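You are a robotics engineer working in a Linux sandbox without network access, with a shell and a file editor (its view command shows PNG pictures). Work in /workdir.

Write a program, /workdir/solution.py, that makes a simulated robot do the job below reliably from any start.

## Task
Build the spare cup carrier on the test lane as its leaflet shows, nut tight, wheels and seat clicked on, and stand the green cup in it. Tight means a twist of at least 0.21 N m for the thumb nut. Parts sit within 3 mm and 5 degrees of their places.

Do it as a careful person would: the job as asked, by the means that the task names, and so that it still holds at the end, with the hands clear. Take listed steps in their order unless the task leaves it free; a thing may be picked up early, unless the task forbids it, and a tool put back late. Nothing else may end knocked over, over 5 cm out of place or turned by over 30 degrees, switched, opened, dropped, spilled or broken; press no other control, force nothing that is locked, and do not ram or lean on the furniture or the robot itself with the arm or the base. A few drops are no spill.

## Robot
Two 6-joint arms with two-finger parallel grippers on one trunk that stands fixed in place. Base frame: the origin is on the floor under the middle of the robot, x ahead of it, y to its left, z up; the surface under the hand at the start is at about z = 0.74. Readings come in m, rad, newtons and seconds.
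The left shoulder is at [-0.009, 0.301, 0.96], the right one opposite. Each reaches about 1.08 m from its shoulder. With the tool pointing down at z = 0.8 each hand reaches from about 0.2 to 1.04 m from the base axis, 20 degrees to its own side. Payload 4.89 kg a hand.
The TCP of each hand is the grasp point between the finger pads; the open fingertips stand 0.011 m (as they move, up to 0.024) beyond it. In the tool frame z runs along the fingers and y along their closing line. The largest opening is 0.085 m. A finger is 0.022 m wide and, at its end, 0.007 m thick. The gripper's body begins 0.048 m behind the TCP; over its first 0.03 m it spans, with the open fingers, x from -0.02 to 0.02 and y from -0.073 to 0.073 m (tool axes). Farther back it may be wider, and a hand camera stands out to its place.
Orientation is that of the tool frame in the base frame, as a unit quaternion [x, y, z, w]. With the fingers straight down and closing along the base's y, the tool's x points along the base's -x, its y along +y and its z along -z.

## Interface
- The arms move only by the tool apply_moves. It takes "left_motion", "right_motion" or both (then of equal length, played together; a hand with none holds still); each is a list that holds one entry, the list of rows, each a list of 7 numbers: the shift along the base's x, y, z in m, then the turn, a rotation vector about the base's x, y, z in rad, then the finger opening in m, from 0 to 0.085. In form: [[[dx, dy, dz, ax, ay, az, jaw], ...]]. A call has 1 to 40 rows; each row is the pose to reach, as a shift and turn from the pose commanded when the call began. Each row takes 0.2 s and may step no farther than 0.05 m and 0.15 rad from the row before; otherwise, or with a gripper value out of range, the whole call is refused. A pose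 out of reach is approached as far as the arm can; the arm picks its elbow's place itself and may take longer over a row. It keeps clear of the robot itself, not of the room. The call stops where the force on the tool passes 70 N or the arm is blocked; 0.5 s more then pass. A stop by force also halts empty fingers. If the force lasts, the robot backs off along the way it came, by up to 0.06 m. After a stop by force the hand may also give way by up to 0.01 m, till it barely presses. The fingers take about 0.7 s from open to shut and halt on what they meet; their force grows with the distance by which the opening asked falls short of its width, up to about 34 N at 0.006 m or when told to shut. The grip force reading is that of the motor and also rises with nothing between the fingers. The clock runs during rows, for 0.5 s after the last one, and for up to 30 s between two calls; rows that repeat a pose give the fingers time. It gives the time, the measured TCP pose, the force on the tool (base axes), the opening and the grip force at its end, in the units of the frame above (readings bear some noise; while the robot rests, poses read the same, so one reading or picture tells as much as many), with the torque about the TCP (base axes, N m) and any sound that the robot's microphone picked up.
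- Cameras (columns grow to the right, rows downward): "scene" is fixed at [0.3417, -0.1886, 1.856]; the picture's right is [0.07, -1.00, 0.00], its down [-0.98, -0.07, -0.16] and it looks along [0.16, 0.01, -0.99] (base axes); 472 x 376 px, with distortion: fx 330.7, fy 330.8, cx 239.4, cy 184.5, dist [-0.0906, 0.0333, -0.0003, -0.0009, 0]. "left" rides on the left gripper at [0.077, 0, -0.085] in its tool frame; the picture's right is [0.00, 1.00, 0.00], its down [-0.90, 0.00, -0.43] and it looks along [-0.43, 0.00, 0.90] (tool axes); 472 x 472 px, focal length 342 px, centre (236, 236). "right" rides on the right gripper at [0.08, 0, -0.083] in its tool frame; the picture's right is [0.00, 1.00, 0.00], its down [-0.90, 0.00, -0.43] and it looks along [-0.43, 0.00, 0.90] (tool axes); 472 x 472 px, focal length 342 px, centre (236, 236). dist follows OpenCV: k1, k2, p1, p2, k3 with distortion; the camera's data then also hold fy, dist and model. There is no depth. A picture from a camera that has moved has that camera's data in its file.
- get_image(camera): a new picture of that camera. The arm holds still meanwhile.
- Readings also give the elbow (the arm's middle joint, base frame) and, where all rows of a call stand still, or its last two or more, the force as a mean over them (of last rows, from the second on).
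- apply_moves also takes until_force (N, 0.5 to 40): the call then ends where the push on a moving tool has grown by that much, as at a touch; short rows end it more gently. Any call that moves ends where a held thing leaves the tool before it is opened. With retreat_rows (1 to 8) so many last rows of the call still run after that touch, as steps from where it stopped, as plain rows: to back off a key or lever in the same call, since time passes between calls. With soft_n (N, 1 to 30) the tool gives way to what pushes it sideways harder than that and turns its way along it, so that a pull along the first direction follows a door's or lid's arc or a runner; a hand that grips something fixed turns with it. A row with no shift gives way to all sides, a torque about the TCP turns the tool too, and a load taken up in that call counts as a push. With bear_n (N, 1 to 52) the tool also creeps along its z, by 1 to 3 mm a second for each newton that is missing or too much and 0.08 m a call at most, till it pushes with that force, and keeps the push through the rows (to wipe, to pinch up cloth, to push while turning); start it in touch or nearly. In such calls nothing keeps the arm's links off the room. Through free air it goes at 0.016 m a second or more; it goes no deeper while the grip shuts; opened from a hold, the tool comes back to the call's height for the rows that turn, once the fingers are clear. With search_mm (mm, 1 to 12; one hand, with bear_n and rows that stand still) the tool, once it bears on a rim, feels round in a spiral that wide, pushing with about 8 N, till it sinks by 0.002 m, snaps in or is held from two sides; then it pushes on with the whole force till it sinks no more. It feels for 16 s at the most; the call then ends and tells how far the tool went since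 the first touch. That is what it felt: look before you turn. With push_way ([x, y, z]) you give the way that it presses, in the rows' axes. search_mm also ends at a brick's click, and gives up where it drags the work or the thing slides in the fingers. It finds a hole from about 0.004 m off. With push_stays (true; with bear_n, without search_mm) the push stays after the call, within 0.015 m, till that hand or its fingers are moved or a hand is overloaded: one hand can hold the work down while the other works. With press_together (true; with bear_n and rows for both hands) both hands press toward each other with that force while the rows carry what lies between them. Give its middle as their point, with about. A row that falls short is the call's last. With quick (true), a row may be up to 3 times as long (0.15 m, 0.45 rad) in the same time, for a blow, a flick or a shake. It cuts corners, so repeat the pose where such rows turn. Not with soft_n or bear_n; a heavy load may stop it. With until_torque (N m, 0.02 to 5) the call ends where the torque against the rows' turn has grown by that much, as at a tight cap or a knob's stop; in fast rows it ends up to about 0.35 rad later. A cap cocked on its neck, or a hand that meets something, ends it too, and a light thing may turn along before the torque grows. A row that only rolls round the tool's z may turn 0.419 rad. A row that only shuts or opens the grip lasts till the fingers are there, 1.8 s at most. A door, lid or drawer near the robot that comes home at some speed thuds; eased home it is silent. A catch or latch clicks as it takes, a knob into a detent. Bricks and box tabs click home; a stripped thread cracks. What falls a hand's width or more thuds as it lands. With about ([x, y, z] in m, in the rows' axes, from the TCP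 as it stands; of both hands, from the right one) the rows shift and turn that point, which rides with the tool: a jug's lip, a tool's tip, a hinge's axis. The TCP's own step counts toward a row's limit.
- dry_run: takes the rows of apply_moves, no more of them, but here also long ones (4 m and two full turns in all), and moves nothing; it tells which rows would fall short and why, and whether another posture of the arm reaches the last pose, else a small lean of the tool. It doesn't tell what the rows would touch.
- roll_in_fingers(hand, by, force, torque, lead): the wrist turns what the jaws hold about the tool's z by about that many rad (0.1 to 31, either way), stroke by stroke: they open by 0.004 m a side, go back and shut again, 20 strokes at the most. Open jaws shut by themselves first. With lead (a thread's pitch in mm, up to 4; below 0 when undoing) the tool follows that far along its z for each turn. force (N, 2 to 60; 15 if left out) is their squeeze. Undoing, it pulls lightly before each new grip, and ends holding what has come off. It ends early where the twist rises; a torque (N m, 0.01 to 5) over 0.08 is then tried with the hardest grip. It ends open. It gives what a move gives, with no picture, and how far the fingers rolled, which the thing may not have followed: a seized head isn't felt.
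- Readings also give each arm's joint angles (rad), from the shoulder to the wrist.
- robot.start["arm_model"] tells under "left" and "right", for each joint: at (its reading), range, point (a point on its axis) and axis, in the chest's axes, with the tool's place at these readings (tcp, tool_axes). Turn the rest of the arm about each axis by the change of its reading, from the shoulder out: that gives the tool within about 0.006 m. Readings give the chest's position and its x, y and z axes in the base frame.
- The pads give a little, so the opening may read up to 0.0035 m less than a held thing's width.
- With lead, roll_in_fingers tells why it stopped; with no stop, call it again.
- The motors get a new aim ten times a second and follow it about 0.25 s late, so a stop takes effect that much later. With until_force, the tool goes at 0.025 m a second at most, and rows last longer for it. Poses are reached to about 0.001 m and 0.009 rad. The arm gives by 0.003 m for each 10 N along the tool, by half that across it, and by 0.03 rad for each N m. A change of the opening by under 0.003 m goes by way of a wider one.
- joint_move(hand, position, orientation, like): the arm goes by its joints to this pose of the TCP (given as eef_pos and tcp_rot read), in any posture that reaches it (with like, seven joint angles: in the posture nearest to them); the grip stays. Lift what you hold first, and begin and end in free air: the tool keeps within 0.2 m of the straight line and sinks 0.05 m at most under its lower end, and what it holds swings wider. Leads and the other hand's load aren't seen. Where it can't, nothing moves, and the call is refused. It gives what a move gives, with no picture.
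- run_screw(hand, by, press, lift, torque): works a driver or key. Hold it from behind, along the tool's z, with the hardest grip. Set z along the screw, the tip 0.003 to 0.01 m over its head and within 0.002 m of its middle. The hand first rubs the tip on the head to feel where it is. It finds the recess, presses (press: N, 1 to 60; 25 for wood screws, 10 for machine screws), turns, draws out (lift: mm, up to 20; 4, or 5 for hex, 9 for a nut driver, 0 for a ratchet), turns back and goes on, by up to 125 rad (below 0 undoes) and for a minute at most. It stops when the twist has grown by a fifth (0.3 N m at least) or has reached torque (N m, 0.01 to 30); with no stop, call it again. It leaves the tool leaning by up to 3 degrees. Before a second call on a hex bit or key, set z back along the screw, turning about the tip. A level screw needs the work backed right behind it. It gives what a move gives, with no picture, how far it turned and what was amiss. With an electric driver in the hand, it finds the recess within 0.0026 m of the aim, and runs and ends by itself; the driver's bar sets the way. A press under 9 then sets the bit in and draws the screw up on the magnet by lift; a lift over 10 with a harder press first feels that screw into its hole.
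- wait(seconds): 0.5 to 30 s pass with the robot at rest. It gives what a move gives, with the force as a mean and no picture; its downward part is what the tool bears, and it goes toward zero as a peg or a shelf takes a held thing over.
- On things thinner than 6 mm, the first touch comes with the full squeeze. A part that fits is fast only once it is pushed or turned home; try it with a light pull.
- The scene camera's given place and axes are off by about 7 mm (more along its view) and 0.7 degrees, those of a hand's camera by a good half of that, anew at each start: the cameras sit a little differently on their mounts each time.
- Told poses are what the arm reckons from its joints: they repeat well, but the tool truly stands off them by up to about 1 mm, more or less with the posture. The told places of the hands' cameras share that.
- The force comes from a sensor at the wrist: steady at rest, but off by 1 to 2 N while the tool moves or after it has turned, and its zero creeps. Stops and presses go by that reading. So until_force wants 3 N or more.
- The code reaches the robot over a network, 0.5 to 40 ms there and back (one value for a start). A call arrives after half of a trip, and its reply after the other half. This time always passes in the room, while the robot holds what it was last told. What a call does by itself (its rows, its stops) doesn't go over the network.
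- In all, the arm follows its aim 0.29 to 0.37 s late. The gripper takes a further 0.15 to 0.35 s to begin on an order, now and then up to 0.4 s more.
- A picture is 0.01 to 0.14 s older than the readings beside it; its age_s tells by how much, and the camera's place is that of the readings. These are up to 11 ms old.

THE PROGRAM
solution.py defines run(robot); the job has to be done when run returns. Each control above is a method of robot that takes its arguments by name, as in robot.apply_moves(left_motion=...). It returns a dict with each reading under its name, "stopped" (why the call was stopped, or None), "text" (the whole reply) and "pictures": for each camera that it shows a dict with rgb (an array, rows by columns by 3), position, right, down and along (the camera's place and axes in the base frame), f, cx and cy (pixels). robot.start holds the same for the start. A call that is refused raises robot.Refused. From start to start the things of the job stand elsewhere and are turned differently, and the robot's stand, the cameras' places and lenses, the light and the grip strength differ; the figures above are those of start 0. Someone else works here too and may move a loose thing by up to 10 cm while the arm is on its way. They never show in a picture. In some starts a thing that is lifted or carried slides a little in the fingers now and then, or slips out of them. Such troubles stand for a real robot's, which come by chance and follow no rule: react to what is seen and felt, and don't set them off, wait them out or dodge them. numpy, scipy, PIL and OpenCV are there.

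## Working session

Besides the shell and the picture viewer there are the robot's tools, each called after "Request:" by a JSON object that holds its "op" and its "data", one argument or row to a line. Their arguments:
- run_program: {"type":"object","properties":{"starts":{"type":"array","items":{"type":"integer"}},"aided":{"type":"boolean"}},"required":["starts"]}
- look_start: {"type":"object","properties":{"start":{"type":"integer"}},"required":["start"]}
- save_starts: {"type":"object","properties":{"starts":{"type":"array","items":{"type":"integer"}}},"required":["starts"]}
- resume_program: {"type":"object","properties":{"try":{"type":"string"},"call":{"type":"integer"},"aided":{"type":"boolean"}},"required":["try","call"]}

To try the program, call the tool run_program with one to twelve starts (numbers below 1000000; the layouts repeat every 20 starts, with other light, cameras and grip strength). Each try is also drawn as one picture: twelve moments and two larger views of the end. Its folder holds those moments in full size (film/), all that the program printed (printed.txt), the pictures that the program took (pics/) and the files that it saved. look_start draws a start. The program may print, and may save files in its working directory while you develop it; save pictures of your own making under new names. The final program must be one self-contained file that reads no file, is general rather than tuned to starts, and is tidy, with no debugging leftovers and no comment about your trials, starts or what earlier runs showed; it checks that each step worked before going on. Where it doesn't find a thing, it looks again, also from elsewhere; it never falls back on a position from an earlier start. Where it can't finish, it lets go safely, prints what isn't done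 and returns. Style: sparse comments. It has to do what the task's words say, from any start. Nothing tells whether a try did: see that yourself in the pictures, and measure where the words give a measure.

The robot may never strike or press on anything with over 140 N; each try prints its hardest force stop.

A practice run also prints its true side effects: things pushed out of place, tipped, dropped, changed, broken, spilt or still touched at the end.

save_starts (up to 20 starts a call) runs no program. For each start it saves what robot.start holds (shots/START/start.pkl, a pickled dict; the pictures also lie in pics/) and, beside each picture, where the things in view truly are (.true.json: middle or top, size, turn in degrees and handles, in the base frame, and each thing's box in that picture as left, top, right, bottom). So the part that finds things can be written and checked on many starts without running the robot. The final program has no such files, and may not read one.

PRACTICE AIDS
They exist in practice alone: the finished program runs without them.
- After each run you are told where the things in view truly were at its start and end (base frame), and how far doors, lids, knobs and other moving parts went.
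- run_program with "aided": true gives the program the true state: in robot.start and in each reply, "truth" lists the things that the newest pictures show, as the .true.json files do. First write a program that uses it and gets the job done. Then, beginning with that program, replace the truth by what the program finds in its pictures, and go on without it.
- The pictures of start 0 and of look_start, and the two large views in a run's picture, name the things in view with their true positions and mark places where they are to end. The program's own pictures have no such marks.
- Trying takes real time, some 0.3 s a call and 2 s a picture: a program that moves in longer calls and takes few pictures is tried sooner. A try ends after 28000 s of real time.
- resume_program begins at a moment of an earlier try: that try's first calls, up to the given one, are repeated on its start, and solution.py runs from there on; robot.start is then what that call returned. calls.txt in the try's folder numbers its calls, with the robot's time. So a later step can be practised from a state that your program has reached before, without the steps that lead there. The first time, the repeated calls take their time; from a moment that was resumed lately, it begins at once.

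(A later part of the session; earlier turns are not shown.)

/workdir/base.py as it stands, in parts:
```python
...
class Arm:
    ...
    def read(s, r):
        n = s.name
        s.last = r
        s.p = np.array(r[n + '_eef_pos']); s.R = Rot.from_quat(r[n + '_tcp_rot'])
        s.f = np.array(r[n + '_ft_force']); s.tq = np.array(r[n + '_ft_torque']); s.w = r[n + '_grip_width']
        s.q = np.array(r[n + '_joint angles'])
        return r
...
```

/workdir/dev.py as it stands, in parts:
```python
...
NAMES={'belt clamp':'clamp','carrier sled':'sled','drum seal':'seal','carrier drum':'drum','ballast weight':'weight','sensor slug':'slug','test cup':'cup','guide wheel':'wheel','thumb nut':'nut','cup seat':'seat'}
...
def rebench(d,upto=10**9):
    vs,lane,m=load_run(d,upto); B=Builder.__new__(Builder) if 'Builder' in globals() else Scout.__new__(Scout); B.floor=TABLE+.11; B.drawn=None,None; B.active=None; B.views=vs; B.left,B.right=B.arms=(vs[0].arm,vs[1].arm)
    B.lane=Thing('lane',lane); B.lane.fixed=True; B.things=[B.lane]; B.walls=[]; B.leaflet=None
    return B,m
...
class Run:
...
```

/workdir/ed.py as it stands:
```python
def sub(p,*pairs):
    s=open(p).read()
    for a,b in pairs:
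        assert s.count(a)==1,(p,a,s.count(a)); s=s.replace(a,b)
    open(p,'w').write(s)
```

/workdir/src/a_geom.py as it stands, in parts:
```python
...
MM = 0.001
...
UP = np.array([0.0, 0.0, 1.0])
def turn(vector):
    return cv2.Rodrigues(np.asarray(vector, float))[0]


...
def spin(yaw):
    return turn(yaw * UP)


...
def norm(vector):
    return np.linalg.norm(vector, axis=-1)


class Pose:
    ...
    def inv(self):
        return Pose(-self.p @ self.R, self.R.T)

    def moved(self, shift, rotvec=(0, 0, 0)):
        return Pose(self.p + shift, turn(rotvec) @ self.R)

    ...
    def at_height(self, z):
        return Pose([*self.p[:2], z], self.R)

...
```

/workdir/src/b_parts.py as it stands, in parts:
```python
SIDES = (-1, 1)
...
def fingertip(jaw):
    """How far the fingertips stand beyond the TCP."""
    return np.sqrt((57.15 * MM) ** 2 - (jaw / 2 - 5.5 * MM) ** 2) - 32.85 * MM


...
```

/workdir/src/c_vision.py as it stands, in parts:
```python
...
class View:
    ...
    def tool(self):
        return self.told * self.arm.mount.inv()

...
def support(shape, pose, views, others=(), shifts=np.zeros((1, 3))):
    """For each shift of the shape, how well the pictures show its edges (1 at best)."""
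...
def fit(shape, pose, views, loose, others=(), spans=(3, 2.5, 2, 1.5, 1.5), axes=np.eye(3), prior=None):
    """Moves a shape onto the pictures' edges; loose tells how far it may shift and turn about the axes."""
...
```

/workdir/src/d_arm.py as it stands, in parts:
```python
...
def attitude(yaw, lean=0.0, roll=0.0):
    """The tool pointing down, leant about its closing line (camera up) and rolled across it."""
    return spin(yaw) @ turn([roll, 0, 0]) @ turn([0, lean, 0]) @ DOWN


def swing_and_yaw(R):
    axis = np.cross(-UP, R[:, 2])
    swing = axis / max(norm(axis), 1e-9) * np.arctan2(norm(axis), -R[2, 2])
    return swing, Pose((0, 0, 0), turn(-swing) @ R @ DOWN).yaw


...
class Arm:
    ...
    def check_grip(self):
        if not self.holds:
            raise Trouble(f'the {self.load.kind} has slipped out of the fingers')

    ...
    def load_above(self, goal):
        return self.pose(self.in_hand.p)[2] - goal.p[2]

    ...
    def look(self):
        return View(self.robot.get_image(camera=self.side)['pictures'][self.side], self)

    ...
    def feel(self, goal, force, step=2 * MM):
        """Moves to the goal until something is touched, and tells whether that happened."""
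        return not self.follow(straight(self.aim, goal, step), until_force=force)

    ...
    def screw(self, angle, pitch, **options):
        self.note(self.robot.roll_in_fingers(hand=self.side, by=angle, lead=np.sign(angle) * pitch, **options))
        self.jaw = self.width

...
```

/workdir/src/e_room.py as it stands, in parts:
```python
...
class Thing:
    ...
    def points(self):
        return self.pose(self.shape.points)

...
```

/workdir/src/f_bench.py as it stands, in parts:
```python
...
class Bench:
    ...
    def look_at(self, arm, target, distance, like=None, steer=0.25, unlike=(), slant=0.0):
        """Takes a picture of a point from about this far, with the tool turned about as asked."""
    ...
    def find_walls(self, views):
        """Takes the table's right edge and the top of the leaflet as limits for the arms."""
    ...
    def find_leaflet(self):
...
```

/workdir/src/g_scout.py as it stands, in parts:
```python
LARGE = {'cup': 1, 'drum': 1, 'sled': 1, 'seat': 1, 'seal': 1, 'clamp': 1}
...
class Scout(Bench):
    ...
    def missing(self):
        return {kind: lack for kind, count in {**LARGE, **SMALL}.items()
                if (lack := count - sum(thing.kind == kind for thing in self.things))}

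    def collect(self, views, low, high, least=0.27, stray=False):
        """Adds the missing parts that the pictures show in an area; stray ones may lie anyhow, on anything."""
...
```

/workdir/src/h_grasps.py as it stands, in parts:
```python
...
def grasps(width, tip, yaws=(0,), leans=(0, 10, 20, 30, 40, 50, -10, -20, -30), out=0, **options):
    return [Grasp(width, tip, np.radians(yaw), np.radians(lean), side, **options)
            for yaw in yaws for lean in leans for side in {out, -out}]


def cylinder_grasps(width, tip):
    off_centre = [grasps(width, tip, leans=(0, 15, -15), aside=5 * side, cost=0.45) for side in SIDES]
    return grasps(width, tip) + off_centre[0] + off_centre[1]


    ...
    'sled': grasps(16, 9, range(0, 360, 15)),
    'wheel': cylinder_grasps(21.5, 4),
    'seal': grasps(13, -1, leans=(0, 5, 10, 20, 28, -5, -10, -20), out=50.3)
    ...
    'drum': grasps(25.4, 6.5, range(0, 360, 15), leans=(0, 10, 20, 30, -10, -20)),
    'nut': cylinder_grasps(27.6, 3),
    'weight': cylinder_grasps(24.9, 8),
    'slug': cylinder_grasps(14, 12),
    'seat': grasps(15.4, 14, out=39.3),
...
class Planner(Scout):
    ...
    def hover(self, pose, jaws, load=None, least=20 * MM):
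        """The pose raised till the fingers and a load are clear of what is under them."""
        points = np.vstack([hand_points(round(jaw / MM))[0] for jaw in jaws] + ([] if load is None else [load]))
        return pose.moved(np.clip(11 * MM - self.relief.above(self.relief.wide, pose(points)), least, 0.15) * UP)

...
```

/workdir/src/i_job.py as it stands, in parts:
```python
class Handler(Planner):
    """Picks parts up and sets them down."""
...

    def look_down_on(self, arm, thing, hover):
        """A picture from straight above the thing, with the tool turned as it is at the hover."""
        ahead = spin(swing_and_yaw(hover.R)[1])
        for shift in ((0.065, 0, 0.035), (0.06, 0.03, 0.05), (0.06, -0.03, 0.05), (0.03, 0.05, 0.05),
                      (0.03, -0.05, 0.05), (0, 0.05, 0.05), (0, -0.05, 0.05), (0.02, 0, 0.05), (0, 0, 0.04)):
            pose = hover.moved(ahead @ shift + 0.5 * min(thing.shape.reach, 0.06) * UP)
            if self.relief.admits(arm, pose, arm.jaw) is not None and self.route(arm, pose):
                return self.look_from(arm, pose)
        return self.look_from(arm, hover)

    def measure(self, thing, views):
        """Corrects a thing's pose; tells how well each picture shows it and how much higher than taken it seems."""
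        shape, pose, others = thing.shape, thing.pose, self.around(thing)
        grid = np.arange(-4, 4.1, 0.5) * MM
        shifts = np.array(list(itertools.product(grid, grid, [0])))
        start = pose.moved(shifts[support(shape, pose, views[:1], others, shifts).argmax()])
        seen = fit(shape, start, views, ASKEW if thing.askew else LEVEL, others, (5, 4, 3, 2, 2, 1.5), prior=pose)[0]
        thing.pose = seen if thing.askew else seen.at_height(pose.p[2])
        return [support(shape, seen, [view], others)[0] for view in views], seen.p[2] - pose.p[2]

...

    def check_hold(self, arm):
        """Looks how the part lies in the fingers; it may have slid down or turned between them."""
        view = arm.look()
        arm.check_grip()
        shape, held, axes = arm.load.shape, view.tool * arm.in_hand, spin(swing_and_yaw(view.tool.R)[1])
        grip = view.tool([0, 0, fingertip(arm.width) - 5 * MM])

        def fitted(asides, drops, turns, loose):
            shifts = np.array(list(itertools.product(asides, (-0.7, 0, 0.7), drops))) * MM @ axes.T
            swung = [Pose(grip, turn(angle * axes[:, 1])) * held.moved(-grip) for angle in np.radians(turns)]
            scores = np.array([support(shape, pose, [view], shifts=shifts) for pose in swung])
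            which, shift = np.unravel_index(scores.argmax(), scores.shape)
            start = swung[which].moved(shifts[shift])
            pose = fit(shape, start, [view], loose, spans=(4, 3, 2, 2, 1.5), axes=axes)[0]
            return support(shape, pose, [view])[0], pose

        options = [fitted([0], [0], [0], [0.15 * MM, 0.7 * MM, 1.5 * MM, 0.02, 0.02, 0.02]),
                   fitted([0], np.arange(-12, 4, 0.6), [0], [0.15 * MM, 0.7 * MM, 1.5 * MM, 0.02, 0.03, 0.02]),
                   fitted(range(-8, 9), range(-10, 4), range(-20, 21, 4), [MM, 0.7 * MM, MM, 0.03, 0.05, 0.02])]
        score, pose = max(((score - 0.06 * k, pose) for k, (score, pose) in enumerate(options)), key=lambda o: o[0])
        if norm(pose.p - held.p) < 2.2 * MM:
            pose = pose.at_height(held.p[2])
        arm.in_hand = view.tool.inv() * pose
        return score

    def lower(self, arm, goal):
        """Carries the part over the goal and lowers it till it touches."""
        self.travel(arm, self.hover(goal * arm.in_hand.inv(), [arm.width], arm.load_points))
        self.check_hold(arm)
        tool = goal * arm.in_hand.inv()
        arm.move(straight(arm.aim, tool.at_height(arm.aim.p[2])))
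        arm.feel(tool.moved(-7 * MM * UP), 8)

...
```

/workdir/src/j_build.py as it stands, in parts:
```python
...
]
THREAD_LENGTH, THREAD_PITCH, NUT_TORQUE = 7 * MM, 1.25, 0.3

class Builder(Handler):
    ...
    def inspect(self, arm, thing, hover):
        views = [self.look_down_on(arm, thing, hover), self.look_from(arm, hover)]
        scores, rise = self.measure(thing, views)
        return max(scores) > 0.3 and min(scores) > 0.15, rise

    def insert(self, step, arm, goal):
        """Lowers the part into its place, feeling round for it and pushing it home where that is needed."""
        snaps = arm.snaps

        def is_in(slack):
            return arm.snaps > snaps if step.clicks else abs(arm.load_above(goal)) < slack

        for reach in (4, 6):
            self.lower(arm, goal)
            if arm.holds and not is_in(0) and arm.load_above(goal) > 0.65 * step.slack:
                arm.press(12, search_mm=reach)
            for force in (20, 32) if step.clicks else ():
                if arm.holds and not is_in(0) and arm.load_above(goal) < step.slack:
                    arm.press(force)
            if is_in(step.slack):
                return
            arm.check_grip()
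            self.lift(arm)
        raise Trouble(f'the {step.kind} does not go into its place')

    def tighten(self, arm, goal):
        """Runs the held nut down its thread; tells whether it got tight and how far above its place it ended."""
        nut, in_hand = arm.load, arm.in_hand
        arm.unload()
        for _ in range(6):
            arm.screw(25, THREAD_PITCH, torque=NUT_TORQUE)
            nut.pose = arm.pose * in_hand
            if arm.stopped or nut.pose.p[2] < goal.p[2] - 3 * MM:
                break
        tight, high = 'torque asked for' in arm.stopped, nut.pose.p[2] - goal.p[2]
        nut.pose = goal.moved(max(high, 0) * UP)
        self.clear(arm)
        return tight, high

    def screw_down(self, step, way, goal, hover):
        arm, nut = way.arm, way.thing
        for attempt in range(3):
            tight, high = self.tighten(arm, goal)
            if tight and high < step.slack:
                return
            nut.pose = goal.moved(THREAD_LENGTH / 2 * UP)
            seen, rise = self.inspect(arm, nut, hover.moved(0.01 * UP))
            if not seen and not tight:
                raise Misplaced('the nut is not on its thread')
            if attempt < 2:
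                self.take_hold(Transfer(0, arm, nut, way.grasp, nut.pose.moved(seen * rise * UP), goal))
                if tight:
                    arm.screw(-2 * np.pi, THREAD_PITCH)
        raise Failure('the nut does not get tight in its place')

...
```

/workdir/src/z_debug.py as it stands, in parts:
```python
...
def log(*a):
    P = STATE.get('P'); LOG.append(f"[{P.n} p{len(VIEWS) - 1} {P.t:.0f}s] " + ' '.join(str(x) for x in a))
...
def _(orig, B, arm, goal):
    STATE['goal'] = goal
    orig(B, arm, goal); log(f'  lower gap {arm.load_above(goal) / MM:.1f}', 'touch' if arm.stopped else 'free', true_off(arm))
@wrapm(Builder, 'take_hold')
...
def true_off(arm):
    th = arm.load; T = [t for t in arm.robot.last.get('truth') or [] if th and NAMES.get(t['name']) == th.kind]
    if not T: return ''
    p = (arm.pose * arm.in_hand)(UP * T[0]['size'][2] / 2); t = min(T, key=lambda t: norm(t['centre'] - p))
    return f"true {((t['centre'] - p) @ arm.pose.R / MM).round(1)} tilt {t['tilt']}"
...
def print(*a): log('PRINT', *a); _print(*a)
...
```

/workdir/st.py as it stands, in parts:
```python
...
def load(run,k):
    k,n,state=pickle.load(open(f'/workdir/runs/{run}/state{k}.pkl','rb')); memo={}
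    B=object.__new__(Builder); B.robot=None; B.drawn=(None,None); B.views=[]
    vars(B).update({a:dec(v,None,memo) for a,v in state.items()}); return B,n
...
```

View /workdir/start0/pics/000_scene.png

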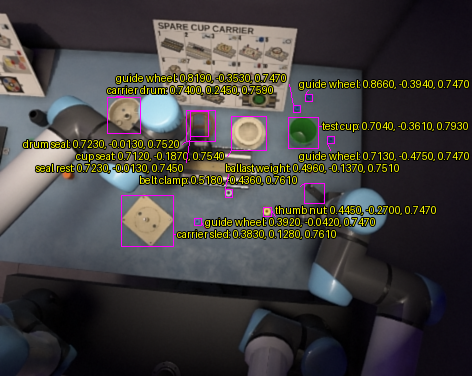

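```bash
cd /workdir && ls; ls runs | tail -30; python3 sum.py 020 | cut -c1-190
```

```text
__pycache__
ba0.py
base.py
build.sh
camlib.py
debug_cfg.py
dev.py
ed.py
ex1.py
ex2.py
ex3.py
holds.pkl
lanes.pkl
m1.png
m2.png
meas.npy
meas.py
mont.py
pics
room.py
runs
shots
show.py
sol_prev.py
solution.py
src
src_016
st.py
start0
sum.py
t1.py
t10.py
t11.py
t12.py
t13.py
t14.py
t15.py
t16.py
t17.py
t18.py
t19.py
t2.py
t20.py
t21.py
t22.py
t23.py
t24.py
t25.py
t26.py
t27.py
t3.py
t4.py
t5.py
t6.py
t7.py
t8.py
t9.py
tab.py
tri.py
017_start20
017_start21
017_start22
017_start23
017_start24
017_start25
017_start26
017_start27
017_start28
017_start29
018_start22
019_start20
019_start21
019_start23
019_start24
019_start25
019_start26
019_start27
019_start28
019_start29
020_start21
020_start23
020_start24
020_start26
020_start27
020_start28
021_start27
022_start27
023_start21
024_start27
== 020_start21 9 steps 5 searches
  wheel [111 p45 217s] hold wheel 0.42 d [0.01 0.76 2.26] rot [-0.16 0.15 0.] w 21.6/21.6 true [-1.3 0.5 -1.9] tilt 0
  seal [188 p65 329s] TRUTH seal held [686. -134. 808.] tilt 4 off [4. 5.2 -1.9] in tool [-6.7 -0.9 0.7]
  seal [188 p65 329s] hold seal 0.45 d [-5.72 -0.36 3.26] rot [0.11 -6.99 0.02] w 11.5/12.0 true [-1.3 -0.5 -2.6] tilt 4
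  nut [220 p74 379s] SHIFT nut [661. -411. 740.]
  nut [230 p76 396s] !! apply_moves stopped in row 4 (right hand): the held thing left the tool; the commanded pose is now the measured one
  nut [230 p76 396s] PRINT the right arm did not get through (stopped in row 4 (right hand): the held thing left the tool; the commanded pose is now the measured one)
  nut [233 p77 399s] TRUTH nut unknown [662. -499. 747.] tilt 0 off in tool [696. -469. 931.]
  nut [235 p78 403s] FOUND nut [661. -500. 747.] tilt 0 cpu 22
  nut [235 p78 403s] SHIFT nut [661. -411. 740.]
  nut [244 p80 436s] !! apply_moves stopped in row 7 (right hand): the held thing left the tool; the commanded pose is now the measured one
  nut [244 p80 436s] PRINT the right arm did not get through (stopped in row 7 (right hand): the held thing left the tool; the commanded pose is now the measured one)
  nut [247 p81 438s] TRUTH nut unknown [699. -475. 747.] tilt 0 off in tool [651. -368. 931.]
  nut [249 p82 442s] FOUND nut [698. -476. 747.] tilt 0 cpu 22
  nut [262 p86 482s] !! apply_moves stopped in row 8 (right hand): the held thing left the tool; the commanded pose is now the measured one
  nut [262 p86 482s] PRINT the right arm did not get through (stopped in row 8 (right hand): the held thing left the tool; the commanded pose is now the measured one)
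  nut [267 p87 486s] TRUTH nut unknown [712. -407. 747.] tilt 180 off in tool [740. -437. 932.]
  nut [269 p88 490s] FOUND nut [711. -408. 747.] tilt 0 cpu 19
  nut [286 p93 536s] lower gap -6.3 free true [0.3 1.6 -0.3] tilt 179
  nut [291 p94 543s] lower gap -6.4 free true [-0.4 1.6 -0.4] tilt 179
  nut [292 p94 544s] PRINT the nut does not go into its place
  nut [322 p101 594s] PRESS 12 6 d [-3.94 1.09 10.06] gap -6.9 7s true [1.7 -0.6 -0.9] tilt 179 F [0.4 0.5 0.7]
  nut [323 p101 595s] PRINT the nut does not go into its place
  nut [351 p107 643s] PRESS 12 4 d [0.57 2.54 11.41] gap -6.6 4s true [-0.2 -3.4 -0.6] tilt 180 F [-0.2 -0.7 1.2]
  nut [356 p108 650s] lower gap -6.4 free true [-0.5 -3. -0.4] tilt 180
  nut [357 p108 652s] PRINT the nut does not go into its place
  nut [368 p110 670s] TRUTH nut [713. -405. 747.] tilt 180 off [1.8 3. 0.] in tool [713. -86. 915.]
  nut [382 p114 690s] lower gap -6.2 free true [-2.3 -0.9 -0.2] tilt 179
  nut [387 p115 698s] lower gap -6.4 free true [-2.1 -0.7 -0.4] tilt 180
  nut [388 p115 699s] PRINT the nut does not go into its place
  nut [412 p121 735s] lower gap -6.5 free true [-2.2 0.8 -0.5] tilt 180
  nut [417 p122 742s] lower gap -6.4 free true [-1.8 0.7 -0.4] tilt 180
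  nut [418 p122 744s] PRINT the nut does not go into its place
  nut [442 p128 780s] lower gap -6.6 free true [2.7 -1.1 -0.6] tilt 179
  nut [447 p129 787s] lower gap -6.6 free true [2. -0.5 -0.6] tilt 179
  nut [448 p129 788s] PRINT the nut does not go into its place
  nut [458 p131 805s] TRUTH nut [712. -404. 747.] tilt 180 off [0.8 4. 0.] in tool [714. -197. 916.]
  nut [472 p135 826s] lower gap -6.4 free true [0.2 1.2 -0.4] tilt 180
  nut [477 p136 833s] lower gap -6.6 free true [-0. 1.4 -0.6] tilt 179
  nut [478 p136 834s] PRINT the nut does not go into its place
  nut [486 p137 847s] PRINT stopped: the nut could not be put in its place
  nut [488 p137 852s] PRINT not done: nut, weight, weight, slug, slug, seat, cup
== 020_start23 15 steps 0 searches
  seal [187 p65 337s] lower gap 3.3 touch true [2. 0.3 0.] tilt 2
  weight [254 p86 596s] hold weight 0.69 d [-1.68 -0.01 2.29] rot [-0.53 3.22 -0.02] w 24.9/24.9 true [1. 0.2 -2.1] tilt 0
  slug [329 p109 714s] measure slug [0.15 0.07] rise -0.0 d [1.32 2.01 0.] rot [-0. 0. -0.] lane [1.89 -39.33 40.31] 
  slug [333 p111 717s] measure slug [0. 0.06] rise -0.1 d [-3.03 -2.26 0.] rot [-0. -0. -0.] lane [-2.37 -34.96 40.31] 
  slug [333 p111 717s] PRINT the slug is not seen in its place
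  slug [336 p112 720s] TRUTH slug [720. -140. 793.] tilt 0 off [76.8 -1.1 -0.3] in tool [764. -143. 936.]
  slug [338 p113 724s] FOUND slug [720. -140. 793.] tilt 2 cpu 14
  cup [370 p123 782s] TRUTH cup held [682. -143. 901.] tilt 0 off [-0.1 -4.1 0.7] in tool [0.7 -3.9 -1.2]
== 020_start24 6 steps 3 searches
  clamp [52 p26 102s] SHIFT cup [413. -261. 740.]
  clamp [62 p29 148s] hold cup 0.53 d [-1.47 1.68 0.75] rot [-0.14 0.06 -0.01] w 4.5/4.5 true [-0.3 1.1 -1.1] tilt 1
  wheel [181 p63 330s] hold wheel 0.49 d [-13.57 0.51 7.25] rot [0.37 -19.15 0.18] w 22.1/22.1 true [11.1 0.9 -8.6] tilt 0
  wheel [185 p63 338s] PRESS 20 d [-5.99 -0.43 9.34] gap -8.9 3s true [12.7 0.5 -11.3] tilt 36 F [-1.4 -0.3 0.3]
  wheel [187 p63 342s] PRESS 32 d [-0.77 0.32 0.69] gap -9.8 4s true [12.4 1. -11.4] tilt 36 F [-2.3 0.8 3.8]
  wheel [188 p63 343s] short 3 d [-0.9 1. -1.49] rot [-1.12 0.48 -0.04] [637. -211. 833.]
  wheel [192 p64 346s] TRUTH wheel held [632. -198. 818.] tilt 36 off [-1.3 3.5 17.2] in tool [12.7 0.3 -12.1]
  wheel [192 p64 346s] hold wheel 0.58 d [2.34 -0.1 6.47] rot [0.24 3.6 0.19] w 21.6/22.1 true [10.8 0.4 -18.3] tilt 36
  wheel [196 p64 354s] PRESS 20 d [-3.89 -1.22 9.07] gap -14.6 3s true [11.4 0.3 -19.1] tilt 31 F [-1.5 3.2 1.2]
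  wheel [198 p64 357s] PRESS 32 d [-0.24 -0.27 0.2] gap -14.9 4s true [11.6 0.5 -19.2] tilt 31 F [-2.3 3.9 5.5]
  wheel [199 p64 359s] short 4 d [1.4 -1.1 -1.] rot [-0.96 0.28 -0.49] [636. -213. 838.]
  wheel [200 p64 360s] short 3 d [1.5 -1.3 -0.9] rot [-1.05 0.34 -0.47] [636. -213. 838.]
  wheel [201 p64 361s] PRINT the wheel does not go into its place
  wheel [204 p65 365s] TRUTH clamp [586. -143. 783.] tilt 5 off [3.7 -2.1 7.6] in tool [529. -284. 831.]
  wheel [204 p65 365s] TRUTH sled [586. -144. 792.] tilt 5 off [2.7 -3.3 7.] in tool [529. -284. 831.]
  wheel [204 p65 365s] TRUTH wheel [537. -83. 781.] tilt 5 off [5. -2.7 2.6] in tool [529. -284. 831.]
  wheel [204 p65 365s] TRUTH wheel [536. -203. 781.] tilt 5 off [2.7 -2.9 2.6] in tool [529. -284. 831.]
  wheel [204 p65 365s] TRUTH wheel held [529. -270. 815.] tilt 31 off [0.6 0.6 21.7] in tool [11.4 0.9 -18.5]
  wheel [204 p65 365s] TRUTH wheel [637. -84. 789.] tilt 5 off [3.4 -3.3 10.6] in tool [529. -284. 831.]
  wheel [204 p65 365s] hold wheel 0.66 d [2.04 0.03 -3.53] rot [0.15 0.3 0.09] w 21.6/22.1 true [9.4 0.8 -14.9] tilt 31
  wheel [206 p65 372s] lower gap -7.5 free true [9.7 0.2 -15.7] tilt 32
  wheel [206 p65 372s] PRINT the wheel did not come down on the table
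  wheel [209 p66 379s] TRUTH wheel held [623. -380. 785.] tilt 32 off [1.1 0.8 17.8] in tool [8.8 1.5 -15.5]
  wheel [211 p66 383s] lower gap -6.9 free true [8.8 1.6 -15.6] tilt 32
  wheel [211 p66 383s] PRINT the wheel did not come down on the table
  wheel [214 p67 390s] TRUTH wheel held [592. -409. 785.] tilt 32 off [-1.3 1.3 17.8] in tool [9. -1.4 -15.4]
  wheel [216 p67 395s] lower gap -7.0 free true [9.5 -1.6 -15.4] tilt 32
  wheel [216 p67 395s] PRINT the wheel did not come down on the table
  wheel [219 p68 398s] TRUTH wheel held [562. -439. 785.] tilt 32 off [-0.5 2.2 18.4] in tool [9.8 -1.8 -15.6]
  wheel [221 p68 403s] lower gap -7.1 free true [9.7 -2.1 -15.3] tilt 32
  wheel [221 p68 403s] PRINT the wheel did not come down on the table
  wheel [221 p68 403s] PRINT stopped: the wheel cannot be set down
  wheel [226 p68 413s] PRINT not done: wheel, seal, drum, nut, weight, weight, slug, slug, seat, cup
== 020_start26 15 steps 1 searches
  wheel [165 p60 299s] hold wheel 0.44 d [-0.44 -0.05 2.47] rot [0.01 0.1 0.] w 22.0/22.0 true [-0.9 0.8 -2.6] tilt 1
  weight [264 p88 616s] hold weight 0.69 d [-0.63 0.17 3.66] rot [0.23 1.48 0.04] w 24.0/24.0 true [1.8 -0.8 -3.1] tilt 0
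  weight [266 p88 623s] lower gap -3.5 touch true [2.1 -0.6 -3.9] tilt 0
  slug [339 p111 735s] measure slug [0. 0.02] rise -0.2 d [-2.85 -3.02 0.] rot [0. -0. 0.] lane [-5.39 -35.44 40.] 
  slug [343 p113 738s] measure slug [0. -0.] rise -0.2 d [-4.1 -3.4 0.] rot [0. -0. 0.] lane [-5.77 -34.19 40.] 
  slug [343 p113 738s] PRINT the slug is not seen in its place
  slug [346 p114 741s] TRUTH slug [620. -93. 793.] tilt 0 off [75.5 -1.2 -0.] in tool [656. -97. 936.]
  slug [348 p115 745s] FOUND slug [620. -92. 793.] tilt 2 cpu 13
  cup [380 p125 804s] hold cup 0.58 d [2.13 0.48 -3.69] rot [0.46 -0.25 0.11] w 5.6/5.6 true [-3.3 0.5 2.7] tilt 0
  cup [382 p125 810s] lower gap 3.4 touch true [-3. 0.2 2.6] tilt 0
== 020_start27 15 steps 2 searches
  wheel [114 p45 214s] hold wheel 0.48 d [0. 0.9 2.54] rot [-0.06 -0.17 0.] w 22.0/22.0 true [0.1 0.7 -2.9] tilt 0
  wheel [132 p50 238s] hold wheel 0.52 d [-0.01 0.86 2.63] rot [0.01 -0.33 -0.] w 21.6/21.6 true [0.7 0.1 -2.8] tilt 0
  wheel [169 p60 283s] hold wheel 0.59 d [-0. 0.96 2.54] rot [0.05 -0.04 -0.] w 21.6/21.6 true [0.1 0.1 -2.4] tilt 0
  seal [188 p65 309s] hold seal 0.77 d [-2.77 0.28 -0.71] rot [1.92 -0.59 0.7] w 12.0/12.0 true [0.4 -2. -1.2] tilt 0
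  nut [220 p74 359s] SHIFT nut [682. -389. 740.]
  nut [261 p83 816s] TRUTH nut [732. -89. 801.] tilt 0 off [-0.8 0.9 -3.5] in tool [796. -74. 904.]
  weight [312 p97 1624s] hold weight 0.61 d [-0.56 0.81 3.23] rot [0.17 -0.46 0.03] w 24.4/24.4 true [-0.5 -0.5 -3.2] tilt 0
  weight [314 p97 1630s] lower gap -3.2 touch true [-0.1 -0. -3.] tilt 0
== 020_start28 15 steps 4 searches
  clamp [54 p27 137s] TRUTH cup [952. -393. 793.] tilt 0 off [-0.2 3.5 0.] in tool [732. -26. 865.]
  seal [188 p65 319s] lower gap 4.0 touch true [-1.2 0.8 0.1] tilt 3
  slug [322 p107 675s] hold slug 0.38 d [-0. 0.56 2.19] rot [-0.2 0.39 -0.] w 14.1/14.1 true [-0.4 1.7 -2.6] tilt 0
  cup [362 p119 731s] hold cup 0.58 d [0.89 1.82 -3.28] rot [0.02 -0.2 0.02] w 5.2/5.2 true [-2.9 0.5 2.6] tilt 1
```

```bash
cd /workdir && cat t26.py; cat dev.py; cat t13.py
```

```text
import pickle,numpy as np
np.set_printoptions(precision=1,suppress=True,linewidth=200)
res=pickle.load(open('holds.pkl','rb'))
for d,n,k,H,tr,lean in res:
    s=[h[0] for h in H]
    big=tr is not None and (np.abs(tr[:3]).max()>2.6 or 2<tr[3]<178)
    if max(s[1:])>s[0]+0.07 or big: print(d,n,k,lean,'|',' | '.join(f'{h[0]:.2f} {h[1]} {h[2][1]:.0f}' for h in H),'T',tr)
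for k in set(r[2] for r in res):
    a=np.array([[r[3][0][0],*r[3][0][1],*r[3][0][2]] for r in res if r[2]==k]); print(k,len(a),'score min/med',a[:,0].min().round(2),np.median(a[:,0]).round(2),'mean',a[:,1:].mean(0),'sd',a[:,1:].std(0))
import glob,json,pickle,sys,time
for f in sorted(glob.glob('/workdir/src/[a-y]_*.py')): exec(compile(open(f).read(),f,'exec'))
from PIL import Image
np.set_printoptions(precision=4,suppress=True,linewidth=170)
class FakeArm:
    offset=np.zeros(3)
    def rebase(s,o): s.offset=o
    def __init__(s,start,side,err=None):
        p=start['pictures'][side]
        tool=Pose(start[side+'_eef_pos'],Rotation.from_quat(start[side+'_tcp_rot']).as_matrix())
        s.mount=tool.inv()*Pose(p['position'],Rotation.from_matrix(np.array([p['right'],p['down'],p['along']]).T).as_matrix())
        s.mount_error=Pose([0,0,0]) if err is None else Pose(np.array(err[:3])*MM,turn(np.array(err[3:])*MM)); s.calibrated=err is not None; s.width=0.085
def pic(path):
    p=json.load(open(path.replace('.png','.json'))); p['rgb']=np.array(Image.open(path).convert('RGB')); return p
def shot(i): return pickle.load(open(f'/workdir/shots/{i%20}/start.pkl','rb'))
def truth(i): return json.load(open(f'/workdir/shots/{i%20}/pics/000_scene.true.json'))['things']
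def draw(v,items=(),gamma=0.6,k=1,crop=None,N=472,mask=True):
    im=(255*(v.rgb/255.)**gamma).astype('uint8')
    if mask:
        e=(cv2.dilate(v.free,np.ones((3,3),'uint8'))!=v.free); im[e]=(0,255,255)
    A=np.array([[k,0,0],[0,k,0]],float)
    if crop is not None:
        uv=v.pixels(crop[1](np.vstack([p for p,_ in crop[0].rims]))).clip(0,472)
        m=(uv.max(0)+uv.min(0))/2; hs=(uv.max(0)-uv.min(0)).max()/2+14; k=N/2/hs
        A=np.array([[k,0,N/2-k*m[0]],[0,k,N/2-k*m[1]]])
    else: N=int(472*k)
    im=cv2.warpAffine(im,A,(N,N),flags=cv2.INTER_CUBIC)
    for j,(sh,ps) in enumerate(items):
        _,uv,_=v.edges(sh,ps)
        for u in uv@A[:,:2].T+A[:,2]: cv2.circle(im,tuple((u*16).astype(int).tolist()),13,[(255,0,0),(0,255,0),(255,255,0)][j%3 if crop is not None else 0],-1,cv2.LINE_AA,4)
    return im
def sheet(ims,cols,out='/workdir/m1.png',labels=None):
    ims=[np.ascontiguousarray(i) for i in ims]
    if labels:
        for i,l in zip(ims,labels): cv2.putText(i,str(l),(3,13),0,0.45,(255,255,0),1,cv2.LINE_AA)
    ims=ims+[ims[0]*0]*(-len(ims)%cols)
    Image.fromarray(np.vstack([np.hstack(ims[i:i+cols]) for i in range(0,len(ims),cols)])).save(out)
NAMES={'belt clamp':'clamp','carrier sled':'sled','drum seal':'seal','carrier drum':'drum','ballast weight':'weight','sensor slug':'slug','test cup':'cup','guide wheel':'wheel','thumb nut':'nut','cup seat':'seat'}
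def load_run(d,upto=10**9,pick=None):
    m=pickle.load(open(d+'/meta.pkl','rb')); arms={}
    for side,(p,R,ep,eR,*o) in m['arms'].items():
        a=FakeArm.__new__(FakeArm); a.mount=Pose(p,R); a.mount_error=Pose(ep,eR); a.calibrated=True; a.side=side; a.load=None; a.offset=o[0] if o else np.zeros(3); arms[side]=a
    vs=[]
    files=[f for f in sorted(glob.glob(d+'/pics/*.png'),key=lambda f:(int(f.split('/')[-1].split('_')[0]),f)) if 'scene' not in f]
    for n,((_,side,w,tr),f) in enumerate(zip(m['views'],files)):
        if n>upto or (pick is not None and n not in pick): continue
        arms[side].width=w; v=View(pic(f),arms[side]); v.n=n; v.truth=tr; vs.append(v)
    return vs,Pose(*m['lane']),m
def true_pose(t): return Pose([*t['centre'][:2],TABLE+0.01*(t['name']=='drum seal')],spin(np.radians(t['yaw'])))

def rebench(d,upto=10**9):
    vs,lane,m=load_run(d,upto); B=Builder.__new__(Builder) if 'Builder' in globals() else Scout.__new__(Scout); B.floor=TABLE+.11; B.drawn=None,None; B.active=None; B.views=vs; B.left,B.right=B.arms=(vs[0].arm,vs[1].arm)
    B.lane=Thing('lane',lane); B.lane.fixed=True; B.things=[B.lane]; B.walls=[]; B.leaflet=None
    return B,m
def recal(B):
    for a in B.arms: a.calibrated=False; a.mount_error=Pose([0,0,0]); a.offset=np.zeros(3)
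    for a in B.arms: B.adjust(a,[v for v in B.views[2:] if v.arm is a][:8])
class Run:
    def __init__(s,d):
        s.d=d; s.m=m=pickle.load(open(d+'/meta.pkl','rb')); s.arms={}; s.cache={}
        for side,(p,R,ep,eR,o) in m['arms'].items():
            a=FakeArm.__new__(FakeArm); a.mount=Pose(p,R); a.mount_error=Pose(ep,eR); a.calibrated=True; a.side=side; a.offset=o; a.load=None; s.arms[side]=a
        s.files=[f for f in sorted(glob.glob(d+'/pics/*.png'),key=lambda f:(int(f.split('/')[-1].split('_')[0]),f)) if 'scene' not in f]
        s.lane=Pose(*m['lane'])
        s.recs=[(tag,kind,ns,Pose(*p),[(k,Pose(*q)) for k,q in oth]) for tag,kind,ns,p,oth in m['recs']]
    def view(s,n):
        if n not in s.cache:
            if len(s.cache)>12: s.cache.clear()
            _,side,w,tr=s.m['views'][n]; s.arms[side].width=w; v=s.cache[n]=View(pic(s.files[n]),s.arms[side]); v.n=n; v.truth=tr
        return s.cache[n]
def near(kind,pose,oth): return [(SHAPES[k],q) for k,q in oth if k!='rest' and norm(q.p-pose.p)<SHAPES[k].reach+SHAPES[kind].reach+0.08]
_vi=View.__init__
def _vinit(s,p,a): _vi(s,p,a); s.rgb=np.asarray(p['rgb'])[...,:3]
View.__init__=_vinit
from dev import *
lanes=pickle.load(open('lanes.pkl','rb'))
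class R: pass
def alltruth(i):
    T=[]
    for f in glob.glob(f'shots/{i}/pics/*.true.json'):
        for t in json.load(open(f))['things']:
            if not any(u['name']==t['name'] and norm(np.subtract(u['centre'],t['centre']))<0.003 for u in T): T.append(t)
    return T
def setup(i):
    r=R(); r.start=shot(i); B=Builder(r); B.find_lane(); p=B.lane.pose.p
    B.lane.pose=Pose([0.582+0.05*round((p[0]-0.582)/0.05),-0.09+0.05*round((p[1]+0.09)/0.05),TABLE],spin(np.pi/2)); p=B.lane.pose.p
    B.leaflet=Thing('leaflet',Pose(p+[0.22,0,0],turn([0,-np.pi/3,0])))
    B.walls=[(p+[0,-0.498,0],np.array([0,-1.,0])),(p+[0.375,0,0],np.array([1.,0,0]))]
    for t in alltruth(i):
        if t['name'] in NAMES: B.things.append(Thing(NAMES[t['name']],true_pose(t)))
        if t['name']=='seal rest': B.things.append(Thing('rest',true_pose(t)))
    B.headroom=0; B.field=cv2.convexHull(np.float32([thing.pose.p[:2] / MM for thing in B.things]))
    return B
def dry(B):
    out=[]
    def desc(w): return f'{w.arm.side[0]}{180-np.degrees((w.start*w.grasp.pose).tilt):.0f}/{w.cost:.1f}'
    def put_in(step,way):
        if way.cost>0.7 or step.kind=='seal': out.append(f'{step.kind}:{desc(way)}')
        way.thing.pose=way.goal; way.thing.fixed=True; B.active=way.arm
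    def shift(way): out.append(f'SHIFT-{way.thing.kind}:{desc(way)}'); way.thing.pose=way.goal; B.active=way.arm
    B.put_in,B.shift=put_in,shift
    for step in STEPS:
        try:
            if not any(t.kind==step.kind and not t.fixed for t in B.things): raise Trouble('unseen')
            t0=time.time(); B.install(step)
            if time.time()-t0>8: out.append(f'({time.time()-t0:.0f}s)')
        except Trouble as t:
            c=[t for t in B.things if t.kind==step.kind and not t.fixed]
            out.append(f'{step.kind}:NONE{(c[0].pose.p-B.lane.pose.p)[:2].round(3)}' if c else step.kind+'?')
            if c: B.things.remove(c[0])
            th=Thing(step.kind,step.place(B.part(step.holder))); th.fixed=True; B.things.append(th)
    return ' '.join(out)
def one(i):
    B=setup(i); t0=time.time(); return f'{i} {B.lane.pose.p[:2]} {dry(B)} {round(time.time()-t0)}s'
if __name__=='__main__':
    cv2.setNumThreads(1)
    with multiprocessing.Pool() as p:
        for l in p.imap(one,list(map(int,sys.argv[1:])) or range(20)): print(l,flush=True)
```

```bash
cd /workdir && cp -r src src_020 && cat > /tmp/e1.py <<'EOF'
from ed import *
s=open('src/i_job.py').read()
a=s.index("    def check_hold(self, arm):"); b=s.index("    def lower(self, arm, goal):")
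new='''    def check_hold(self, arm):
        """Looks how the part lies in the fingers; it may have slid down or turned between them."""
        view = arm.look()
        arm.check_grip()
        shape, held, axes = arm.load.shape, view.tool * arm.in_hand, spin(swing_and_yaw(view.tool.R)[1])
        grip, large = view.tool([0, 0, fingertip(arm.width) - 5 * MM]), arm.load.kind in LARGE

        def fitted(drops, turns):
            asides = range(-8, 9) if large else [0]
            shifts = np.array(list(itertools.product(asides, np.arange(-2.4, 2.5, 0.8), drops))) * MM @ axes.T
            swung = [Pose(grip, turn(angle * axes[:, 1])) * held.moved(-grip) for angle in np.radians(turns)]
            scores = np.array([support(shape, pose, [view], shifts=shifts) for pose in swung])
            which, shift = np.unravel_index(scores.argmax(), scores.shape)
            loose = [MM if large else 0.15 * MM, 0.7 * MM, 1.5 * MM, 0.02, 0.03 if large else 0.005, 0.02]
            pose = fit(shape, swung[which].moved(shifts[shift]), [view], loose, spans=(4, 3, 2, 2, 1.5), axes=axes)[0]
            return support(shape, pose, [view])[0], pose

        score, pose = fitted(np.arange(-3.5, 1.1, 0.5), [0])
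        other, slid = fitted(np.arange(-13, -3.9, 0.6), range(-12, 13, 4) if large else [0])
        has_slid = other > score + 0.12 and slid.p[2] < held.p[2] - 4 * MM
        arm.in_hand = view.tool.inv() * (slid if has_slid else pose.at_height(held.p[2]))
        return max(score, other)

'''
open('src/i_job.py','w').write(s[:a]+new+s[b:])
EOF
python3 /tmp/e1.py; PYTHONPATH=/workdir python3 /tmp/e1.py 2>&1 | tail -1; grep -n "has_slid" src/i_job.py; cat t25.py
```

```text
76:        has_slid = other > score + 0.12 and slid.p[2] < held.p[2] - 4 * MM
77:        arm.in_hand = view.tool.inv() * (slid if has_slid else pose.at_height(held.p[2]))
from dev import *
cv2.setNumThreads(1)
def hyps(shape,view,held):
    axes=spin(swing_and_yaw(view.tool.R)[1]); grip=view.tool([0,0,fingertip(view.jaw)-5*MM])
    def fitted(asides,across,drops,turns,loose):
        shifts=np.array(list(itertools.product(asides,across,drops)))*MM@axes.T
        swung=[Pose(grip,turn(a*axes[:,1]))*held.moved(-grip) for a in np.radians(turns)]
        sc=np.array([support(shape,p,[view],shifts=shifts) for p in swung])
        w,s=np.unravel_index(sc.argmax(),sc.shape)
        p=fit(shape,swung[w].moved(shifts[s]),[view],loose,spans=(4,3,2,2,1.5),axes=axes)[0]
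        return support(shape,p,[view])[0],(p.p-held.p)@axes/MM,np.degrees(turn_of(p.R@held.R.T))@axes
    T=[0.15*MM,0.7*MM,1.5*MM,.02,.02,.02]
    return axes,[fitted([0],np.arange(-2,2.1,.5),[0],[0],T),fitted([0],np.arange(-2,2.1,.5),np.arange(-12,-2.9,.6),[0],T),
      fitted(range(-8,9),(-1,0,1),range(-10,4),range(-20,21,4),[MM,.7*MM,MM,.03,.05,.02])]
def one(d):
    out=[]
    try: R=Run(d)
    except Exception: return out
    last=None
    for tag,kind,ns,p,oth in R.recs:
        if tag=='hold' and last!='hold' and oth:
            v=R.view(ns[0]); held=oth[0][1]; T=[t for t in v.truth or [] if NAMES.get(t['name'])==kind]
            axes,H=hyps(SHAPES[kind],v,held); tr=None
            if T:
                c=held(UP*T[0]['size'][2]/2); t=min(T,key=lambda t:norm(t['centre']-c)); tr=np.r_[(t['centre']-c)@axes/MM,t['tilt']]
            out.append((d[5:],ns[0],kind,H,tr,round(180-np.degrees(v.tool.tilt))))
        last=tag
    return out
if __name__=='__main__':
    ds=[d for d in sorted(glob.glob('runs/01[5689]*')+glob.glob('runs/020*')) if glob.glob(d+'/meta.pkl')]
    with multiprocessing.Pool(2) as p: res=sum(p.map(one,ds,1),[])
    pickle.dump(res,open('holds.pkl','wb')); print(len(res))
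```

```bash
cd /workdir && cat > t28.py <<'EOF'
from dev import *
import multiprocessing
cv2.setNumThreads(1)
np.set_printoptions(precision=1,suppress=True,linewidth=200)
class A:
    def check_grip(s): pass
def one(d):
    out=[]
    try: R=Run(d)
    except Exception: return out
    last=None
    for tag,kind,ns,p,oth in R.recs:
        if tag=='hold' and last!='hold' and oth:
            v=R.view(ns[0]); held=oth[0][1]; T=[t for t in v.truth or [] if NAMES.get(t['name'])==kind]
            a=A(); a.look=lambda:v; a.load=Thing(kind,held); a.in_hand=v.tool.inv()*held; a.width=v.jaw
            sc=Handler.check_hold(None,a); new=v.tool*a.in_hand; axes=spin(swing_and_yaw(v.tool.R)[1])
            if T:
                mid=UP*T[0]['size'][2]/2; t=min(T,key=lambda t:norm(t['centre']-held(mid)))
                out.append((d[5:],ns[0],kind,sc,(t['centre']-held(mid))@axes/MM,(t['centre']-new(mid))@axes/MM,t['tilt'],np.degrees(new.tilt)))
        last=tag
    return out
if __name__=='__main__':
    ds=[d for d in sorted(sum([glob.glob('runs/'+a+'*') for a in sys.argv[1:]],[])) if glob.glob(d+'/meta.pkl')]
    with multiprocessing.Pool(2) as p: res=sum(p.map(one,ds,1),[])
    for r in res:
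        if np.abs(r[5]).max()>2.6 or np.abs(r[4]-r[5]).max()>3: print(*r[:3],f'{r[3]:.2f}',*r[4:7],round(r[7]))
    for k in set(r[2] for r in res):
        a=np.array([[*r[4],*r[5]] for r in res if r[2]==k]); print(k,len(a),'rms before/after',np.sqrt((a**2).mean(0)))
EOF
OMP_NUM_THREADS=1 python3 t28.py 015 016 018 019 020
```

```text
020_start21 65 seal 0.63 [ 6.5 -0.9 -1.9] [ 1.5 -0.5 -1.9] 4 2
020_start23 123 cup 0.61 [-0.7 -4.1  0.7] [ 1.3 -0.9  0.7] 0 0
020_start27 130 cup 0.70 [ 0.2  2.8 -0.1] [ 1.  -0.3 -0.1] 1 0
seat 6 rms before/after [0.5 2.  0.3 0.7 0.7 0.3]
drum 7 rms before/after [0.6 0.5 0.3 0.6 0.7 0.3]
cup 8 rms before/after [1.2 2.3 0.5 1.3 0.7 0.5]
seal 8 rms before/after [2.8 1.  0.8 0.9 0.6 0.8]
slug 12 rms before/after [0.7 1.5 0.5 0.7 1.  0.5]
wheel 52 rms before/after [1.1 1.4 0.4 1.  0.8 0.4]
clamp 13 rms before/after [1.3 1.1 0.3 0.8 0.7 0.3]
nut 15 rms before/after [1.2 1.3 0.3 1.2 0.8 0.3]
weight 12 rms before/after [1.1 0.5 0.3 1.1 0.4 0.3]
sled 13 rms before/after [1.1 1.5 0.5 0.7 0.9 0.5]
```

```bash
cd /workdir && grep -n "roll" runs/020_start27/log.txt | cut -c1-260; grep -n "roll" runs/020_start2[368]/log.txt | cut -c1-260;  grep -h "roll" runs/02[1-4]_start*/log.txt | cut -c1-260; ls runs/020_start27
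```

```text
80:[252 p82 474s]    roll 18.326 0.8266 None
81:[253 p82 536s]    roll 15.708 0.8223 None
82:[254 p82 600s]    roll 12.566 0.8216 None
83:[255 p82 677s]    roll 9.46 0.8208 None
84:[256 p82 749s]    roll 13.648 0.8198 None
85:[257 p82 809s]    roll 13.614 0.8183 None
91:[271 p86 894s]    roll 11.118 0.8238 None
92:[272 p86 955s]    roll 11.345 0.8233 None
93:[273 p86 1021s]    roll 9.634 0.8225 None
94:[274 p86 1081s]    roll 15.533 0.8203 None
95:[275 p86 1170s]    roll 12.758 0.8186 None
100:[288 p90 1256s]    roll 9.111 0.8237 None
101:[289 p90 1316s]    roll 14.486 0.8232 None
102:[290 p90 1394s]    roll 9.617 0.8231 None
103:[291 p90 1456s]    roll 16.581 0.821 None
104:[292 p90 1527s]    roll 15.708 0.8199 None
105:[293 p90 1601s]    !! roll_in_fingers the twist at the wrist rose to the torque asked for
106:[293 p90 1601s]    roll 9.111 0.8187 the twist at the wrist rose to the torque asked for
runs/020_start23/log.txt:72:[233 p79 471s]    roll 18.326 0.8254 None
runs/020_start23/log.txt:73:[234 p79 537s]    roll 15.708 0.8232 None
runs/020_start23/log.txt:74:[235 p79 575s]    !! roll_in_fingers the twist at the wrist rose to the torque asked for
runs/020_start23/log.txt:75:[235 p79 575s]    roll 4.416 0.8222 the twist at the wrist rose to the torque asked for
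runs/020_start26/log.txt:73:[232 p79 469s]    roll 18.326 0.826 None
runs/020_start26/log.txt:74:[233 p79 534s]    roll 15.708 0.8227 None
runs/020_start26/log.txt:75:[234 p79 572s]    !! roll_in_fingers the twist at the wrist rose to the torque asked for
runs/020_start26/log.txt:76:[234 p79 572s]    roll 4.276 0.8219 the twist at the wrist rose to the torque asked for
runs/020_start28/log.txt:77:[235 p79 458s]    roll 18.326 0.8266 None
runs/020_start28/log.txt:78:[236 p79 521s]    roll 15.708 0.8239 None
runs/020_start28/log.txt:79:[237 p79 559s]    !! roll_in_fingers the twist at the wrist rose to the torque asked for
runs/020_start28/log.txt:80:[237 p79 559s]    roll 4.398 0.8233 the twist at the wrist rose to the torque asked for
[252 p7 474s]    roll 18.326 0.8253 None
[253 p7 536s]    roll 15.708 0.8219 None
[254 p7 599s]    !! roll_in_fingers the twist at the wrist rose to the torque asked for
[254 p7 599s]    roll 10.594 0.8207 the twist at the wrist rose to the torque asked for
calls.txt
film
film.png
log.txt
meta.pkl
pics
printed.txt
solution.py
state0.pkl
state1.pkl
state10.pkl
state11.pkl
state12.pkl
state13.pkl
state14.pkl
state2.pkl
state3.pkl
state4.pkl
state5.pkl
state6.pkl
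state7.pkl
state8.pkl
state9.pkl
```

```bash
cd /workdir && cat > e2.py <<'EOF'
from ed import *
s=open('src/i_job.py').read()
a=s.index("    def look_down_on(self"); b=s.index("    def measure(self")
s=s[:a]+'''    def look_down_on(self, arm, thing, hover):
        """A picture from straight above the thing, with the tool turned about as it is at the hover."""
        jaw, top = arm.jaw, np.r_[thing.points.mean(axis=0)[:2], thing.points[:, 2].max()]
        like = attitude(swing_and_yaw(hover.R)[1], lean=0.31)
        view = self.look_at(arm, top, 0.15 + 0.6 * min(thing.shape.reach, 0.09), like, steer=0.6)
        arm.jaw = jaw
        return view

'''+s[b:]
open('src/i_job.py','w').write(s)
sub('src/i_job.py',
("""        self.lower(arm, goal)
        arm.check_grip()
        if abs(arm.load_above(goal)) > 6 * MM:
""","""        if not self.lower(arm, goal):
            arm.feel(arm.aim.moved(-15 * MM * UP), 6)
        arm.check_grip()
        if arm.load_above(goal) > 12 * MM:
"""),
('''        """Carries the part over the goal and lowers it till it touches."""''','''        """Carries the part over the goal, lowers it and tells whether it touched."""'''),
("        arm.feel(tool.moved(-7 * MM * UP), 8)","        return arm.feel(tool.moved(-7 * MM * UP), 8)"))
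sub('src/j_build.py',
("return max(scores) > 0.3 and min(scores) > 0.15, rise","return max(scores) > 0.3, rise"),
("if arm.holds and not is_in(0) and arm.load_above(goal) < step.slack:","if arm.holds and not is_in(0) and abs(arm.load_above(goal)) < step.slack:"),
("THREAD_LENGTH, THREAD_PITCH, NUT_TORQUE = 7 * MM, 1.25, 0.3","""THREAD_LENGTH, THREAD_PITCH = 7 * MM, 1.25
NUT_TORQUES = (0.3, 0.3, 0.3, 0.27, 0.25, 0.235)  # N m, less each time that the fingers may have slipped first"""),
("""        for _ in range(6):
            arm.screw(25, THREAD_PITCH, torque=NUT_TORQUE)""","""        for torque in torques:
            arm.screw(25, THREAD_PITCH, torque=torque)"""),
("def tighten(self, arm, goal):","def tighten(self, arm, goal, torques):"),
("tight, high = self.tighten(arm, goal)","tight, high = self.tighten(arm, goal, NUT_TORQUES[2 * attempt:])"))
sub('src/h_grasps.py',
("""def cylinder_grasps(width, tip):
    off_centre = [grasps(width, tip, leans=(0, 15, -15), aside=5 * side, cost=0.45) for side in SIDES]
    return grasps(width, tip) + off_centre[0] + off_centre[1]
""","""def cylinder_grasps(width, deep, shallow):
    found = grasps(width, deep) + grasps(width, shallow, cost=0.25)
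    for side in SIDES:
        found += grasps(width, shallow, leans=(0, 15, -15), aside=5 * side, cost=0.7)
    return found
"""),
("cylinder_grasps(21.5, 4)","cylinder_grasps(21.5, 2.2, 4)"),
("cylinder_grasps(27.6, 3)","cylinder_grasps(27.6, 2.2, 3.5)"),
("cylinder_grasps(24.9, 8)","cylinder_grasps(24.9, 3, 8)"),
("cylinder_grasps(14, 12)","cylinder_grasps(14, 8, 12)"))
sub('src/z_debug.py',
("    orig(B, arm, goal); log(f'  lower gap {arm.load_above(goal) / MM:.1f}', 'touch' if arm.stopped else 'free', true_off(arm))",
 "    r = orig(B, arm, goal); log(f'  lower gap {arm.load_above(goal) / MM:.1f}', 'touch' if arm.stopped else 'free', true_off(arm)); return r"))
EOF
python3 e2.py && ./build.sh && cat > t29.py <<'EOF'
from dev import *
import resource, tracemalloc
def mb(tag): print(tag, resource.getrusage(0).ru_maxrss//1024, 'traced', [x//2**20 for x in tracemalloc.get_traced_memory()]); tracemalloc.reset_peak()
tracemalloc.start(); mb('start')
B,m=rebench('runs/020_start23',26); B.headroom=.1; mb('views')
for v in B.views: del v.rgb
B.find_leaflet(); mb('leaflet'); B.find_walls(B.views); mb('walls')
B.relief; mb('relief')
t0=time.time(); mid=B.lane.pose.p; B.collect(B.views, mid[:2]-[.38,.54], mid[:2]+[.38,.48]); mb('collect'); print(B.missing(), time.time()-t0)
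EOF
OMP_NUM_THREADS=1 python3 t29.py
```

```text
1787 solution.py
start 97 traced [0, 0]
views 299 traced [164, 180]
leaflet 377 traced [147, 236]
walls 378 traced [147, 236]
relief 378 traced [188, 212]
collect 528 traced [189, 370]
{} 28.875856399536133
```

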